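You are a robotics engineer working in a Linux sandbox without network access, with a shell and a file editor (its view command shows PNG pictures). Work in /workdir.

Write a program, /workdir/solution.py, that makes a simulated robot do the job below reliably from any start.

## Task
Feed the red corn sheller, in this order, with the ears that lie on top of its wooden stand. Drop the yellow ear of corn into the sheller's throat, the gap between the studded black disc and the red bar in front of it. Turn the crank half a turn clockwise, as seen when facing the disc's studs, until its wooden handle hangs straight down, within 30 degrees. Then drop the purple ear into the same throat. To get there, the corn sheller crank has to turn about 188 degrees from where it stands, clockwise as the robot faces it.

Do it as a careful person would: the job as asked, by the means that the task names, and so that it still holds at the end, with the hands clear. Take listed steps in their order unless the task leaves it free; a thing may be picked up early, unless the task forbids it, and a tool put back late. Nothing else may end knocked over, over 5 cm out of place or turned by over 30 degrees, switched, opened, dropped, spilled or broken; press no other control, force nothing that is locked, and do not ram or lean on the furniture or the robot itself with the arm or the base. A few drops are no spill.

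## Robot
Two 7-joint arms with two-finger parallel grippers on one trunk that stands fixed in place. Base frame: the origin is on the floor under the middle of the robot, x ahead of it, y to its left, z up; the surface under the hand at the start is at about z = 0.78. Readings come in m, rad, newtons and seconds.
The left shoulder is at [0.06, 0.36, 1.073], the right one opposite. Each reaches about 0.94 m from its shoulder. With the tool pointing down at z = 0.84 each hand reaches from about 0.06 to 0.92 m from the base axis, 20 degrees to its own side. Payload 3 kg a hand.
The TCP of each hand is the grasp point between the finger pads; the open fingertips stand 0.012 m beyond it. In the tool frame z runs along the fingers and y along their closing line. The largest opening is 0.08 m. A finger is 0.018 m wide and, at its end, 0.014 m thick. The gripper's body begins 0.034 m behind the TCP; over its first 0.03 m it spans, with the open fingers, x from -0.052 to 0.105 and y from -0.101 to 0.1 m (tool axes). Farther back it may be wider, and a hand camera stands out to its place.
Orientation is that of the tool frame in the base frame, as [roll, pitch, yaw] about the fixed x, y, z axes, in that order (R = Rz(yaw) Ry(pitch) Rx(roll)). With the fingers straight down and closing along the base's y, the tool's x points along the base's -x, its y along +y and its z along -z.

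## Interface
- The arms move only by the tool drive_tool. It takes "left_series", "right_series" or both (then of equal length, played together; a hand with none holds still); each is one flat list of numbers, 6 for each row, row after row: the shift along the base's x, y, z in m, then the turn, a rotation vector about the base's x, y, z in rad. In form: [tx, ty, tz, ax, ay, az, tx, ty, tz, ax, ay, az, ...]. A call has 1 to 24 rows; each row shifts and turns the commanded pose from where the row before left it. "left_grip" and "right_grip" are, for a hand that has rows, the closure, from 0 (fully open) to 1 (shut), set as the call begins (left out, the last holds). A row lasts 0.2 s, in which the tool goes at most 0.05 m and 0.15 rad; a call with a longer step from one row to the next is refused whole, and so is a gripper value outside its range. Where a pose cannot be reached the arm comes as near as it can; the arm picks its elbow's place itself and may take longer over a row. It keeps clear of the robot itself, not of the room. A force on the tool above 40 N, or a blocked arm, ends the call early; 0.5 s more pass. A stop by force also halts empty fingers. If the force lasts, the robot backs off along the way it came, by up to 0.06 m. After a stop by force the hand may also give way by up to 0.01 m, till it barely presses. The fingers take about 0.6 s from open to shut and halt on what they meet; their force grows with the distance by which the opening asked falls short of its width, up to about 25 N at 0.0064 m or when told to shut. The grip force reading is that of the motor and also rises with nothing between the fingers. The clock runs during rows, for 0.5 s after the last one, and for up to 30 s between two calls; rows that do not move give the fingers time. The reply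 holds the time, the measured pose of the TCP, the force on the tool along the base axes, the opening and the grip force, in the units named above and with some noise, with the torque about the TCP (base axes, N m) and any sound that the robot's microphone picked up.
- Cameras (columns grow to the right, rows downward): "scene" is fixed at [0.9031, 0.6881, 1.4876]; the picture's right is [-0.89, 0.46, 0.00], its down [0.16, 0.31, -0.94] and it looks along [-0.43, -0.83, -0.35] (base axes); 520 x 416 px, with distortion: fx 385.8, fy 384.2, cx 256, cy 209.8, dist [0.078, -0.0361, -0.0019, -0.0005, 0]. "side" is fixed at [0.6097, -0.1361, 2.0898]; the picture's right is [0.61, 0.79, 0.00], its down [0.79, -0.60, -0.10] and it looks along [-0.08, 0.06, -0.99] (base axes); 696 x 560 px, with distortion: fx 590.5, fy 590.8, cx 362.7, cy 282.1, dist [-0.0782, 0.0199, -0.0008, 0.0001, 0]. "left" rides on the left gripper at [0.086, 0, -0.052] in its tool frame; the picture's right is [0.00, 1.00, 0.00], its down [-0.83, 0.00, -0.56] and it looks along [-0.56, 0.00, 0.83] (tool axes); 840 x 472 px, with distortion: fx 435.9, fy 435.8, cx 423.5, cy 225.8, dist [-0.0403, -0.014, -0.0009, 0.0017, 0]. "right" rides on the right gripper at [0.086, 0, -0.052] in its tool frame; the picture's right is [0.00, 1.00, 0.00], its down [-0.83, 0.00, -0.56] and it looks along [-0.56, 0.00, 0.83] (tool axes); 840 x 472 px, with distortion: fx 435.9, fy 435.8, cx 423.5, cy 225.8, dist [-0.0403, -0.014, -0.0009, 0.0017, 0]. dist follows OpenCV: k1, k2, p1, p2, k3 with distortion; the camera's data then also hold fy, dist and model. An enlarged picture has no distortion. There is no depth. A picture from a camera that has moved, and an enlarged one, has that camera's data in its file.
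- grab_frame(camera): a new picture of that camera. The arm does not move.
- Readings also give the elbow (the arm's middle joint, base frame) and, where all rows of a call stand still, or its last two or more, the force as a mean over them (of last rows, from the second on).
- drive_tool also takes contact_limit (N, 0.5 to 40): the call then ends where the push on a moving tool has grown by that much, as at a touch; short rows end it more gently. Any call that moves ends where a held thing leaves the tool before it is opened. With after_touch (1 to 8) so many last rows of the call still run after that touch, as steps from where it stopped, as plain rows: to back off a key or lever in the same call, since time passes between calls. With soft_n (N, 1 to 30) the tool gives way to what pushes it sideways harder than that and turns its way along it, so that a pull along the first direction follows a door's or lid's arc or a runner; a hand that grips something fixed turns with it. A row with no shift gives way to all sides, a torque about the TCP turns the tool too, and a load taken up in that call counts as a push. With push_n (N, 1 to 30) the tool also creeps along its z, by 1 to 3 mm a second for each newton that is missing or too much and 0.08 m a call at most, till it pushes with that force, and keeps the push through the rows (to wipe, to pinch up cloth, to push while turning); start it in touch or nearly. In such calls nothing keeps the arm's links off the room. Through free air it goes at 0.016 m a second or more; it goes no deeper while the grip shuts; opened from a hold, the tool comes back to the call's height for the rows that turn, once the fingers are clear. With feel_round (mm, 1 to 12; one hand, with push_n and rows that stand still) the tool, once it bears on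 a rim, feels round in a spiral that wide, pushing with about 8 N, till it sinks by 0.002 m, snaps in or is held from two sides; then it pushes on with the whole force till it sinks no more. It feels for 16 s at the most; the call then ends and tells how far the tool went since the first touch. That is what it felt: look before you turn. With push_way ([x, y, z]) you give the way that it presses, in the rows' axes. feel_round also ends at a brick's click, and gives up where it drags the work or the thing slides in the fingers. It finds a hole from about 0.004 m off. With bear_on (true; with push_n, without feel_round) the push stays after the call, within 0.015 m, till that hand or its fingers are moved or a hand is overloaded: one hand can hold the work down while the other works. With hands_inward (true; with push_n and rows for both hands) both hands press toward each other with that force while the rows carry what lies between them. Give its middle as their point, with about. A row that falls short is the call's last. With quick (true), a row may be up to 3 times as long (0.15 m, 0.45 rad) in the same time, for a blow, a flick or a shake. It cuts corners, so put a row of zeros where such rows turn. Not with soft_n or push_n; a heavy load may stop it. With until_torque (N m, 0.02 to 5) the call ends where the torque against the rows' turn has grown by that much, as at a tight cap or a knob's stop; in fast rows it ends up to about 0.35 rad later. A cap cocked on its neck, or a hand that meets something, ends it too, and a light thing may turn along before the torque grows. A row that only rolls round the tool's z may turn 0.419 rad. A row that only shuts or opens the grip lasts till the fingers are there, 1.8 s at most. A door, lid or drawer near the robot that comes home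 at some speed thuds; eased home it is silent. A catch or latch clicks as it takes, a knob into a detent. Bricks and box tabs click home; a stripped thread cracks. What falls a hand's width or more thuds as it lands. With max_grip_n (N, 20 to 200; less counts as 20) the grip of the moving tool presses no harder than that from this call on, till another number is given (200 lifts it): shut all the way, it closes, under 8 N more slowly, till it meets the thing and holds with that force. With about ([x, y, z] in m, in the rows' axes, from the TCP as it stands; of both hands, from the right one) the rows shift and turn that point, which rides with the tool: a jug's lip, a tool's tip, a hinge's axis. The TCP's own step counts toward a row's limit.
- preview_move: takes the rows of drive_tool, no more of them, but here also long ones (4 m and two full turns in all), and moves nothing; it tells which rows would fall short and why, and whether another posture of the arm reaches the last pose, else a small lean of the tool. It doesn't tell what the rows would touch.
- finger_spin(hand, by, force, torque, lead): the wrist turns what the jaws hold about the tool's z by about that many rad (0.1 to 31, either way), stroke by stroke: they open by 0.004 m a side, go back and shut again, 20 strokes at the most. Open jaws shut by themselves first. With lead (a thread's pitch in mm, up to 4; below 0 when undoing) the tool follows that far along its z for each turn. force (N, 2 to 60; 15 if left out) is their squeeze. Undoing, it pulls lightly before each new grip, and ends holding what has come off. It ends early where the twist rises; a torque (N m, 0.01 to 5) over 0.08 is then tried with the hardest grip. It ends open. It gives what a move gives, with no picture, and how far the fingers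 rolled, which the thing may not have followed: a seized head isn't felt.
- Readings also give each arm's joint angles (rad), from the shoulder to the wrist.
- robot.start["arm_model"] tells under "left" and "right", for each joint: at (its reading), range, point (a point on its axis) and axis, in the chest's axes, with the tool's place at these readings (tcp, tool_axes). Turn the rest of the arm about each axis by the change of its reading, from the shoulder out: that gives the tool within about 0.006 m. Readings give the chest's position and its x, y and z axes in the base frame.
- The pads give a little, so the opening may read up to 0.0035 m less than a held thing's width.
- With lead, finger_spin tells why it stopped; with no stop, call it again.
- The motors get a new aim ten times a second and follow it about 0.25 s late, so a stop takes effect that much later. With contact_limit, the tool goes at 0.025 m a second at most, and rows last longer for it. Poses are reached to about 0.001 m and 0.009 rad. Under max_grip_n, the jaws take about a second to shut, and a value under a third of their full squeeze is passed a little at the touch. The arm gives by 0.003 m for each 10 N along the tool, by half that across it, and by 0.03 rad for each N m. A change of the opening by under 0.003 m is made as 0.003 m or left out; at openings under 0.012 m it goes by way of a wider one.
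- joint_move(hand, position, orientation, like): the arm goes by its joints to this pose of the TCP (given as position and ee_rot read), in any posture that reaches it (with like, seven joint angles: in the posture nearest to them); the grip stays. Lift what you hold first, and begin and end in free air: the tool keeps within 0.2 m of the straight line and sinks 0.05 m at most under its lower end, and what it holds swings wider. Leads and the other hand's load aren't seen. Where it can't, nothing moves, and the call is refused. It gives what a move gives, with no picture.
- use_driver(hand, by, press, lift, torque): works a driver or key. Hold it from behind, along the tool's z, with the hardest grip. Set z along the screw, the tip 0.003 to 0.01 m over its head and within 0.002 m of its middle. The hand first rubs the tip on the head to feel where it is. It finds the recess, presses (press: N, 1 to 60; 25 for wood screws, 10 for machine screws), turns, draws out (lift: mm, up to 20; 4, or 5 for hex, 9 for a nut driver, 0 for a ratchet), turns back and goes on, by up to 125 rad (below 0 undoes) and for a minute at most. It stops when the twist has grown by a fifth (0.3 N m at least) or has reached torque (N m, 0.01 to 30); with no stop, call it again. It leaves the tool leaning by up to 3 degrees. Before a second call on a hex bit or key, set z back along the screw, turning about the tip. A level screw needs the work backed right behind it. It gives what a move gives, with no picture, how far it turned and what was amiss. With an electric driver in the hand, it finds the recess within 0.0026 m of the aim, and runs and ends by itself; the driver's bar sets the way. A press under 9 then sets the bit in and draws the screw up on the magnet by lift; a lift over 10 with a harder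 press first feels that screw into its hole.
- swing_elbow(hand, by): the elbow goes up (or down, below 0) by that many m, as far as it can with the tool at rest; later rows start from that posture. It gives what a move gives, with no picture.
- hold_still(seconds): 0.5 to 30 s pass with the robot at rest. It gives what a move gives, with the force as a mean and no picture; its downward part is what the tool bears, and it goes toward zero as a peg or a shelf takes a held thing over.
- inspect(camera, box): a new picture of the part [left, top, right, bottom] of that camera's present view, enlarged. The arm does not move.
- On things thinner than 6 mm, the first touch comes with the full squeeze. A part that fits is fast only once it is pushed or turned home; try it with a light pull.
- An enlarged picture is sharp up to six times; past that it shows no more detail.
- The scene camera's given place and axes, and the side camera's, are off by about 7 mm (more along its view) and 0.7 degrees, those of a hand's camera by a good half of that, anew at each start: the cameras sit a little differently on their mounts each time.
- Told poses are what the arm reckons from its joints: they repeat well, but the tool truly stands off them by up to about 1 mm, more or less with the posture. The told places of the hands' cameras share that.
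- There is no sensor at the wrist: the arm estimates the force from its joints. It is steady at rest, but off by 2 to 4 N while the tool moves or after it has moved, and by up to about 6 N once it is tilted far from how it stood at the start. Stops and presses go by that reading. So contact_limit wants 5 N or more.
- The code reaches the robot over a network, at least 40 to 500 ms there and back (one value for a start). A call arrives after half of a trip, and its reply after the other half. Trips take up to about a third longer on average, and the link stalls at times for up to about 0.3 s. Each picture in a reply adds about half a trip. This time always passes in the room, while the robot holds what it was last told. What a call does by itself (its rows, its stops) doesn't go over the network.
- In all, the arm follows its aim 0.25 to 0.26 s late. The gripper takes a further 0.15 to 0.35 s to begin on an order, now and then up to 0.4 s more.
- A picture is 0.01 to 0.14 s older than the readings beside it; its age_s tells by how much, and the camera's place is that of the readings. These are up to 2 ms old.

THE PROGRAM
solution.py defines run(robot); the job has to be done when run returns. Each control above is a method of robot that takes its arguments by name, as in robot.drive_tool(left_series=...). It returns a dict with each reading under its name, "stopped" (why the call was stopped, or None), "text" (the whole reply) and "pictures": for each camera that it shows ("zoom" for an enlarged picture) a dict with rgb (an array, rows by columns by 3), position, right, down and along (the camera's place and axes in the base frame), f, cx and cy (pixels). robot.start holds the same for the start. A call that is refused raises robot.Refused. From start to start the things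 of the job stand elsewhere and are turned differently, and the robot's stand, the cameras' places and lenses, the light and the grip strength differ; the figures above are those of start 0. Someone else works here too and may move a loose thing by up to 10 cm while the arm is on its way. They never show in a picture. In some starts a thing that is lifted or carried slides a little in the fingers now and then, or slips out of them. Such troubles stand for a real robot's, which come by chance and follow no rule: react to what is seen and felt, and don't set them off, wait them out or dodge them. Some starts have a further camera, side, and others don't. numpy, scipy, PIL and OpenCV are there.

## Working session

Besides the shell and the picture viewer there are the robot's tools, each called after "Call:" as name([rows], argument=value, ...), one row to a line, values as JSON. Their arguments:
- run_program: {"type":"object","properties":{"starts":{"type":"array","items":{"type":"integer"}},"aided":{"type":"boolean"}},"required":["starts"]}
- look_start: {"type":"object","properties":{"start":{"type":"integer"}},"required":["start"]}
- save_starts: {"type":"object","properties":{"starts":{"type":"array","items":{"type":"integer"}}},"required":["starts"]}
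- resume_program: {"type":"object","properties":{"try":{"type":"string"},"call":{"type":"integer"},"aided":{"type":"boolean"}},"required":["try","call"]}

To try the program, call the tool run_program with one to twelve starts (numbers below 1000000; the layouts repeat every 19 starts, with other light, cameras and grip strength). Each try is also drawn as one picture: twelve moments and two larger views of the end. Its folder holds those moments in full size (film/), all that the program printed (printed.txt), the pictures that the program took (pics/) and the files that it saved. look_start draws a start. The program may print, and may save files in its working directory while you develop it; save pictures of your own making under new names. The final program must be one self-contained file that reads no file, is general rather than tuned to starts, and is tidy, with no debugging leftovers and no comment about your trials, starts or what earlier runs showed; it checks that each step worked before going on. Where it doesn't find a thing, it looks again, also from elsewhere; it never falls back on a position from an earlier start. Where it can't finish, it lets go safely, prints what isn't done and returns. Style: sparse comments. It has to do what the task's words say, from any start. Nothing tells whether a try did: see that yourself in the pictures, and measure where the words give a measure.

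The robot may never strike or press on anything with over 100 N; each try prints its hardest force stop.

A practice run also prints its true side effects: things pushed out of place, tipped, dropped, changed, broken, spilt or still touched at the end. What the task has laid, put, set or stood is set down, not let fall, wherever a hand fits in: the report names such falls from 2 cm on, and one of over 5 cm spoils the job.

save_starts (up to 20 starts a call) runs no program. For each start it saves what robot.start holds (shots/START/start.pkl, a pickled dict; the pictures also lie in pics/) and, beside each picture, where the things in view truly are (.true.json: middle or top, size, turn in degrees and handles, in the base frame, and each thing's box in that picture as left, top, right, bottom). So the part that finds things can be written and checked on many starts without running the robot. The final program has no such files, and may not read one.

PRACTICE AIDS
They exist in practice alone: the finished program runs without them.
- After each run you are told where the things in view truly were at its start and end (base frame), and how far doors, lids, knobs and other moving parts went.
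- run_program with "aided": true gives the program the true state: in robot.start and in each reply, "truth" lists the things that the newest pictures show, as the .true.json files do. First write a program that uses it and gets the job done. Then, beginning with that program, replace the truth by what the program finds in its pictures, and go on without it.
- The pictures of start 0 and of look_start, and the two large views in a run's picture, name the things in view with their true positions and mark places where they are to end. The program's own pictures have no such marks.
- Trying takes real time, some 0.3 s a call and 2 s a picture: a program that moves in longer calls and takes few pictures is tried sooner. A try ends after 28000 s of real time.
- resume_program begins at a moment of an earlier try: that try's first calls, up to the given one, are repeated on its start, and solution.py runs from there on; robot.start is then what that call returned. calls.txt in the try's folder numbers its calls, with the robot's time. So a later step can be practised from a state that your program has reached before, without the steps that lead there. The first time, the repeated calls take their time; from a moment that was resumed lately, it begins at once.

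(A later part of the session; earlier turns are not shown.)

Call:
run_program(starts=[771689,492605,269985,452842,922219,882985,309091,788086,385411,894840,152815,347669])

```text
start 771689: the program ran to its end; ended at 207 s after 95 calls; force stops 0; side effects: none; picture: runs/021_start771689/film.png
truly, at the start (base frame, m): dried corn ear middle [0.462, -0.057, 0.799], turned -74.0 degrees; corn sheller's throat top [0.625, -0.08, 0.985], turned 0.0 degrees; corn sheller crank middle [0.691, -0.077, 1.022], turned to 172.0 degrees (shut 0.0, open 360.0); dried corn ear middle [0.534, 0.271, 0.799], turned -176.0 degrees
truly, at the end (base frame, m): dried corn ear middle [0.631, -0.076, 1.008], turned -89.0 degrees; corn sheller's throat top [0.625, -0.08, 0.985], turned 0.0 degrees; corn sheller crank middle [0.691, -0.081, 0.978], turned to 357.4 degrees (shut 0.0, open 360.0); dried corn ear middle [0.605, -0.078, 1.037], turned -87.0 degrees
truly, parts that move: corn sheller crank turns from 0 (shut) to 360 (open) degrees: 172 at the start, 171.9 to 357.4 on the way, 357.4 at the end
Both ears are in the throat and the crank's handle hangs down.

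start 492605: the program ran to its end; ended at 204 s after 95 calls; force stops 0; side effects: none; picture: runs/021_start492605/film.png
truly, at the start (base frame, m): dried corn ear middle [0.459, -0.044, 0.799], turned 80.0 degrees; corn sheller's throat top [0.625, -0.13, 0.985], turned 0.0 degrees; corn sheller crank middle [0.691, -0.127, 1.022], turned to 172.0 degrees (shut 0.0, open 360.0); dried corn ear middle [0.509, 0.118, 0.799], turned 129.0 degrees
truly, at the end (base frame, m): dried corn ear middle [0.631, -0.132, 1.008], turned 89.0 degrees; corn sheller's throat top [0.625, -0.13, 0.985], turned 0.0 degrees; corn sheller crank middle [0.691, -0.131, 0.978], turned to 358.5 degrees (shut 0.0, open 360.0); dried corn ear middle [0.605, -0.127, 1.036], turned 87.0 degrees
truly, parts that move: corn sheller crank turns from 0 (shut) to 360 (open) degrees: 172 at the start, 171.4 to 358.6 on the way, 358.5 at the end
Both ears are in the throat and the crank's handle hangs down.

start 269985: the program ran to its end; ended at 214 s after 95 calls; force stops 0; side effects: none; picture: runs/021_start269985/film.png
truly, at the start (base frame, m): dried corn ear middle [0.312, 0.0, 0.799], turned -114.0 degrees; corn sheller's throat top [0.575, -0.08, 0.985], turned 0.0 degrees; corn sheller crank middle [0.641, -0.077, 1.022], turned to 172.0 degrees (shut 0.0, open 360.0); dried corn ear middle [0.409, 0.191, 0.799], turned -146.0 degrees
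truly, at the end (base frame, m): dried corn ear middle [0.58, -0.076, 1.008], turned -89.0 degrees; corn sheller's throat top [0.575, -0.08, 0.985], turned 0.0 degrees; corn sheller crank middle [0.641, -0.081, 0.978], turned to 358.2 degrees (shut 0.0, open 360.0); dried corn ear middle [0.555, -0.081, 1.036], turned -87.0 degrees
truly, parts that move: corn sheller crank turns from 0 (shut) to 360 (open) degrees: 172 at the start, 171.9 to 358.2 on the way, 358.2 at the end
Both ears are in the throat and the crank's handle hangs down.

start 452842: the program ran to its end; ended at 183 s after 95 calls; force stops 0; side effects: none; picture: runs/021_start452842/film.png
truly, at the start (base frame, m): dried corn ear middle [0.451, -0.029, 0.799], turned -83.0 degrees; corn sheller's throat top [0.625, -0.08, 0.985], turned 0.0 degrees; corn sheller crank middle [0.691, -0.077, 1.022], turned to 172.0 degrees (shut 0.0, open 360.0); dried corn ear middle [0.523, 0.224, 0.799], turned -176.0 degrees
truly, at the end (base frame, m): dried corn ear middle [0.631, -0.078, 1.008], turned -89.0 degrees; corn sheller's throat top [0.625, -0.08, 0.985], turned 0.0 degrees; corn sheller crank middle [0.691, -0.081, 0.978], turned to 357.9 degrees (shut 0.0, open 360.0); dried corn ear middle [0.605, -0.078, 1.037], turned -87.0 degrees
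truly, parts that move: corn sheller crank turns from 0 (shut) to 360 (open) degrees: 172 at the start, 172 to 357.9 on the way, 357.9 at the end
Both ears are in the throat and the crank's handle hangs down.

start 922219: the program ran to its end; ended at 215 s after 95 calls; force stops 0; side effects: none; picture: runs/021_start922219/film.png
truly, at the start (base frame, m): dried corn ear middle [0.434, -0.124, 0.799], turned -127.0 degrees; corn sheller's throat top [0.625, -0.18, 0.985], turned 0.0 degrees; corn sheller crank middle [0.691, -0.177, 1.022], turned to 172.0 degrees (shut 0.0, open 360.0); dried corn ear middle [0.553, 0.171, 0.799], turned -157.0 degrees
truly, at the end (base frame, m): dried corn ear middle [0.631, -0.176, 1.008], turned -89.0 degrees; corn sheller's throat top [0.625, -0.18, 0.985], turned 0.0 degrees; corn sheller crank middle [0.691, -0.18, 0.978], turned to 360.3 degrees (shut 0.0, open 360.0); dried corn ear middle [0.605, -0.195, 1.036], turned 94.0 degrees
truly, parts that move: corn sheller crank turns from 0 (shut) to 360 (open) degrees: 172 at the start, 172 to 360.3 on the way, 360.3 at the end
Both ears are in the throat and the crank's handle hangs down.

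start 882985: the program ran to its end; ended at 203 s after 95 calls; force stops 0; side effects: none; picture: runs/021_start882985/film.png
truly, at the start (base frame, m): dried corn ear middle [0.429, -0.031, 0.799], turned -94.0 degrees; corn sheller's throat top [0.575, -0.08, 0.985], turned 0.0 degrees; corn sheller crank middle [0.641, -0.077, 1.022], turned to 172.0 degrees (shut 0.0, open 360.0); dried corn ear middle [0.534, 0.15, 0.799], turned 28.0 degrees
truly, at the end (base frame, m): dried corn ear middle [0.581, -0.077, 1.008], turned -89.0 degrees; corn sheller's throat top [0.575, -0.08, 0.985], turned 0.0 degrees; corn sheller crank middle [0.641, -0.08, 0.978], turned to 358.9 degrees (shut 0.0, open 360.0); dried corn ear middle [0.555, -0.086, 1.036], turned 93.0 degrees
truly, parts that move: corn sheller crank turns from 0 (shut) to 360 (open) degrees: 172 at the start, 172 to 358.9 on the way, 358.9 at the end
Both ears are in the throat and the crank's handle hangs down.

start 309091: the program ran to its end; ended at 199 s after 95 calls; force stops 0; side effects: none; picture: runs/021_start309091/film.png
truly, at the start (base frame, m): dried corn ear middle [0.364, -0.001, 0.799], turned 13.0 degrees; corn sheller's throat top [0.575, -0.08, 0.985], turned 0.0 degrees; corn sheller crank middle [0.641, -0.077, 1.022], turned to 172.0 degrees (shut 0.0, open 360.0); dried corn ear middle [0.396, 0.248, 0.799], turned -105.0 degrees
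truly, at the end (base frame, m): dried corn ear middle [0.581, -0.085, 1.008], turned 89.0 degrees; corn sheller's throat top [0.575, -0.08, 0.985], turned 0.0 degrees; corn sheller crank middle [0.641, -0.081, 0.978], turned to 356.9 degrees (shut 0.0, open 360.0); dried corn ear middle [0.555, -0.077, 1.036], turned -93.0 degrees
truly, parts that move: corn sheller crank turns from 0 (shut) to 360 (open) degrees: 172 at the start, 171.8 to 356.9 on the way, 356.9 at the end
Both ears are in the throat and the crank's handle hangs down.

start 788086: the program ran to its end; ended at 174 s after 95 calls; force stops 0; side effects: none; picture: runs/021_start788086/film.png
truly, at the start (base frame, m): dried corn ear middle [0.462, -0.057, 0.799], turned -74.0 degrees; corn sheller's throat top [0.625, -0.08, 0.985], turned 0.0 degrees; corn sheller crank middle [0.691, -0.077, 1.022], turned to 172.0 degrees (shut 0.0, open 360.0); dried corn ear middle [0.534, 0.271, 0.799], turned -176.0 degrees
truly, at the end (base frame, m): dried corn ear middle [0.631, -0.076, 1.008], turned -89.0 degrees; corn sheller's throat top [0.625, -0.08, 0.985], turned 0.0 degrees; corn sheller crank middle [0.691, -0.08, 0.978], turned to 359.8 degrees (shut 0.0, open 360.0); dried corn ear middle [0.605, -0.079, 1.036], turned -87.0 degrees
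truly, parts that move: corn sheller crank turns from 0 (shut) to 360 (open) degrees: 172 at the start, 171.6 to 359.8 on the way, 359.8 at the end
Both ears are in the throat and the crank's handle hangs down.

start 385411: the program ran to its end; ended at 174 s after 95 calls; force stops 0; side effects: none; picture: runs/021_start385411/film.png
truly, at the start (base frame, m): dried corn ear middle [0.451, -0.029, 0.799], turned -83.0 degrees; corn sheller's throat top [0.625, -0.08, 0.985], turned 0.0 degrees; corn sheller crank middle [0.691, -0.077, 1.022], turned to 172.0 degrees (shut 0.0, open 360.0); dried corn ear middle [0.523, 0.224, 0.799], turned -176.0 degrees
truly, at the end (base frame, m): dried corn ear middle [0.631, -0.084, 1.008], turned -89.0 degrees; corn sheller's throat top [0.625, -0.08, 0.985], turned 0.0 degrees; corn sheller crank middle [0.691, -0.081, 0.978], turned to 358.7 degrees (shut 0.0, open 360.0); dried corn ear middle [0.605, -0.082, 1.039], turned -87.0 degrees
truly, parts that move: corn sheller crank turns from 0 (shut) to 360 (open) degrees: 172 at the start, 171 to 358.7 on the way, 358.7 at the end
Both ears are in the throat and the crank's handle hangs down.

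start 894840: the program ran to its end; ended at 191 s after 95 calls; force stops 0; side effects: none; picture: runs/021_start894840/film.png
truly, at the start (base frame, m): dried corn ear middle [0.434, -0.124, 0.799], turned -127.0 degrees; corn sheller's throat top [0.625, -0.18, 0.985], turned 0.0 degrees; corn sheller crank middle [0.691, -0.177, 1.022], turned to 172.0 degrees (shut 0.0, open 360.0); dried corn ear middle [0.553, 0.171, 0.799], turned -157.0 degrees
truly, at the end (base frame, m): dried corn ear middle [0.631, -0.181, 1.008], turned -89.0 degrees; corn sheller's throat top [0.625, -0.18, 0.985], turned 0.0 degrees; corn sheller crank middle [0.691, -0.181, 0.978], turned to 356.5 degrees (shut 0.0, open 360.0); dried corn ear middle [0.605, -0.19, 1.036], turned 93.0 degrees
truly, parts that move: corn sheller crank turns from 0 (shut) to 360 (open) degrees: 172 at the start, 172 to 356.5 on the way, 356.5 at the end
Both ears are in the throat and the crank's handle hangs down.

start 152815: the program ran to its end; ended at 178 s after 95 calls; force stops 0; side effects: none; picture: runs/021_start152815/film.png
truly, at the start (base frame, m): dried corn ear middle [0.429, -0.031, 0.799], turned -94.0 degrees; corn sheller's throat top [0.575, -0.08, 0.985], turned 0.0 degrees; corn sheller crank middle [0.641, -0.077, 1.022], turned to 172.0 degrees (shut 0.0, open 360.0); dried corn ear middle [0.534, 0.15, 0.799], turned 28.0 degrees
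truly, at the end (base frame, m): dried corn ear middle [0.581, -0.067, 1.008], turned -89.0 degrees; corn sheller's throat top [0.575, -0.08, 0.985], turned 0.0 degrees; corn sheller crank middle [0.641, -0.081, 0.978], turned to 357.8 degrees (shut 0.0, open 360.0); dried corn ear middle [0.556, -0.083, 1.036], turned 94.0 degrees
truly, parts that move: corn sheller crank turns from 0 (shut) to 360 (open) degrees: 172 at the start, 171.9 to 357.8 on the way, 357.8 at the end
Both ears are in the throat and the crank's handle hangs down.

start 347669: the program ran to its end; ended at 182 s after 95 calls; force stops 0; side effects: none; picture: runs/021_start347669/film.png
truly, at the start (base frame, m): dried corn ear middle [0.402, -0.117, 0.799], turned 3.0 degrees; corn sheller's throat top [0.575, -0.18, 0.985], turned 0.0 degrees; corn sheller crank middle [0.641, -0.177, 1.022], turned to 172.0 degrees (shut 0.0, open 360.0); dried corn ear middle [0.461, 0.036, 0.799], turned -33.0 degrees
truly, at the end (base frame, m): dried corn ear middle [0.581, -0.182, 1.008], turned 89.0 degrees; corn sheller's throat top [0.575, -0.18, 0.985], turned 0.0 degrees; corn sheller crank middle [0.641, -0.18, 0.978], turned to 359.9 degrees (shut 0.0, open 360.0); dried corn ear middle [0.555, -0.177, 1.036], turned -93.0 degrees
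truly, parts that move: corn sheller crank turns from 0 (shut) to 360 (open) degrees: 172 at the start, 172 to 359.9 on the way, 359.9 at the end
Both ears are in the throat and the crank's handle hangs down.
```

View /workdir/runs/021_start385411/film.png

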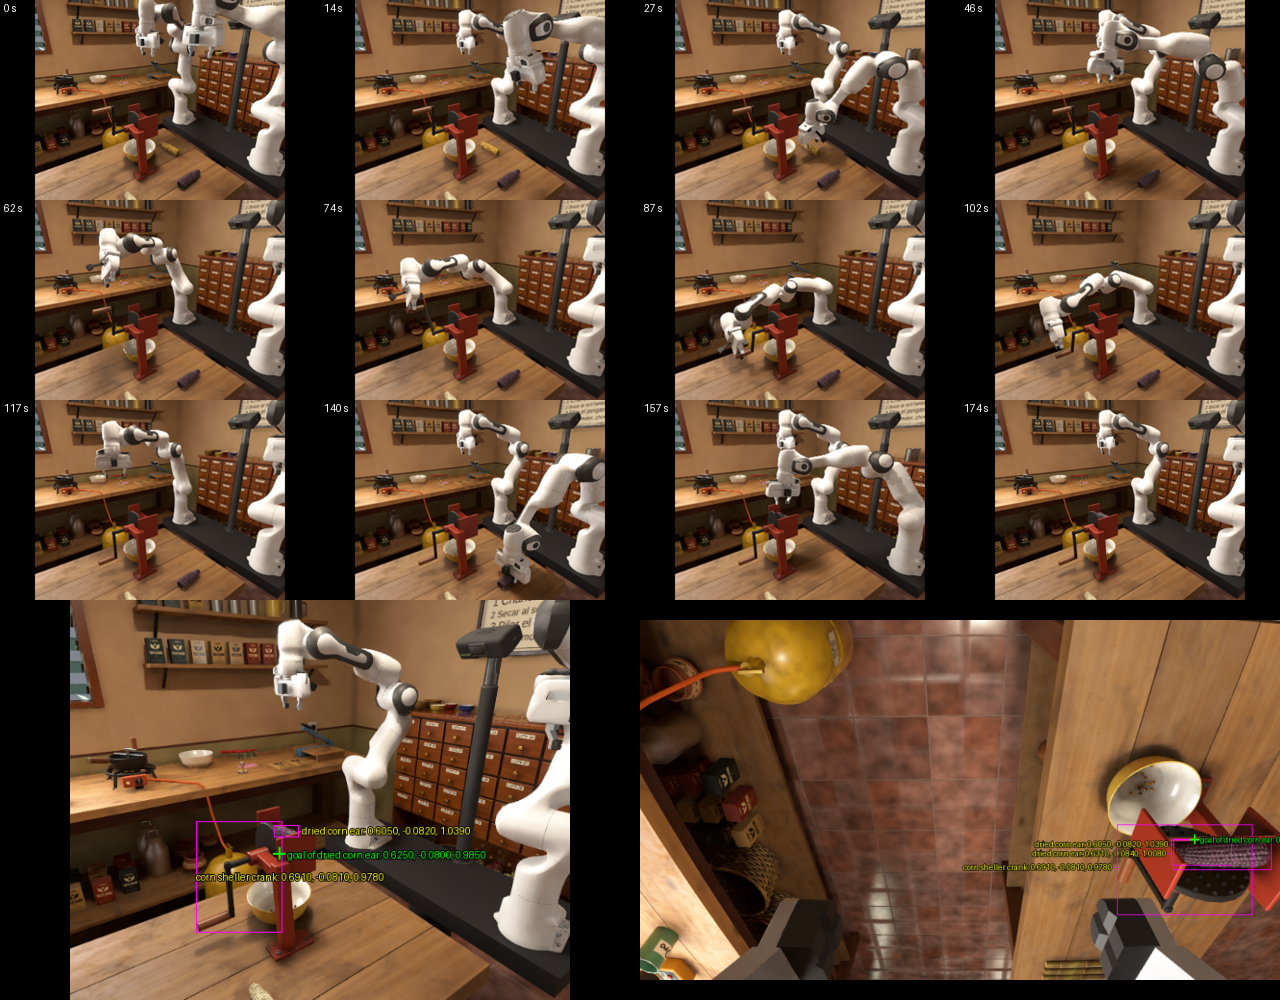

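```bash
cd /workdir && cmp solution.py runs/021_start385411/solution.py && echo same && grep -n -i -E "truth|open\(|pickle|debug" solution.py; wc -l solution.py
```

```text
same
1200 solution.py
```

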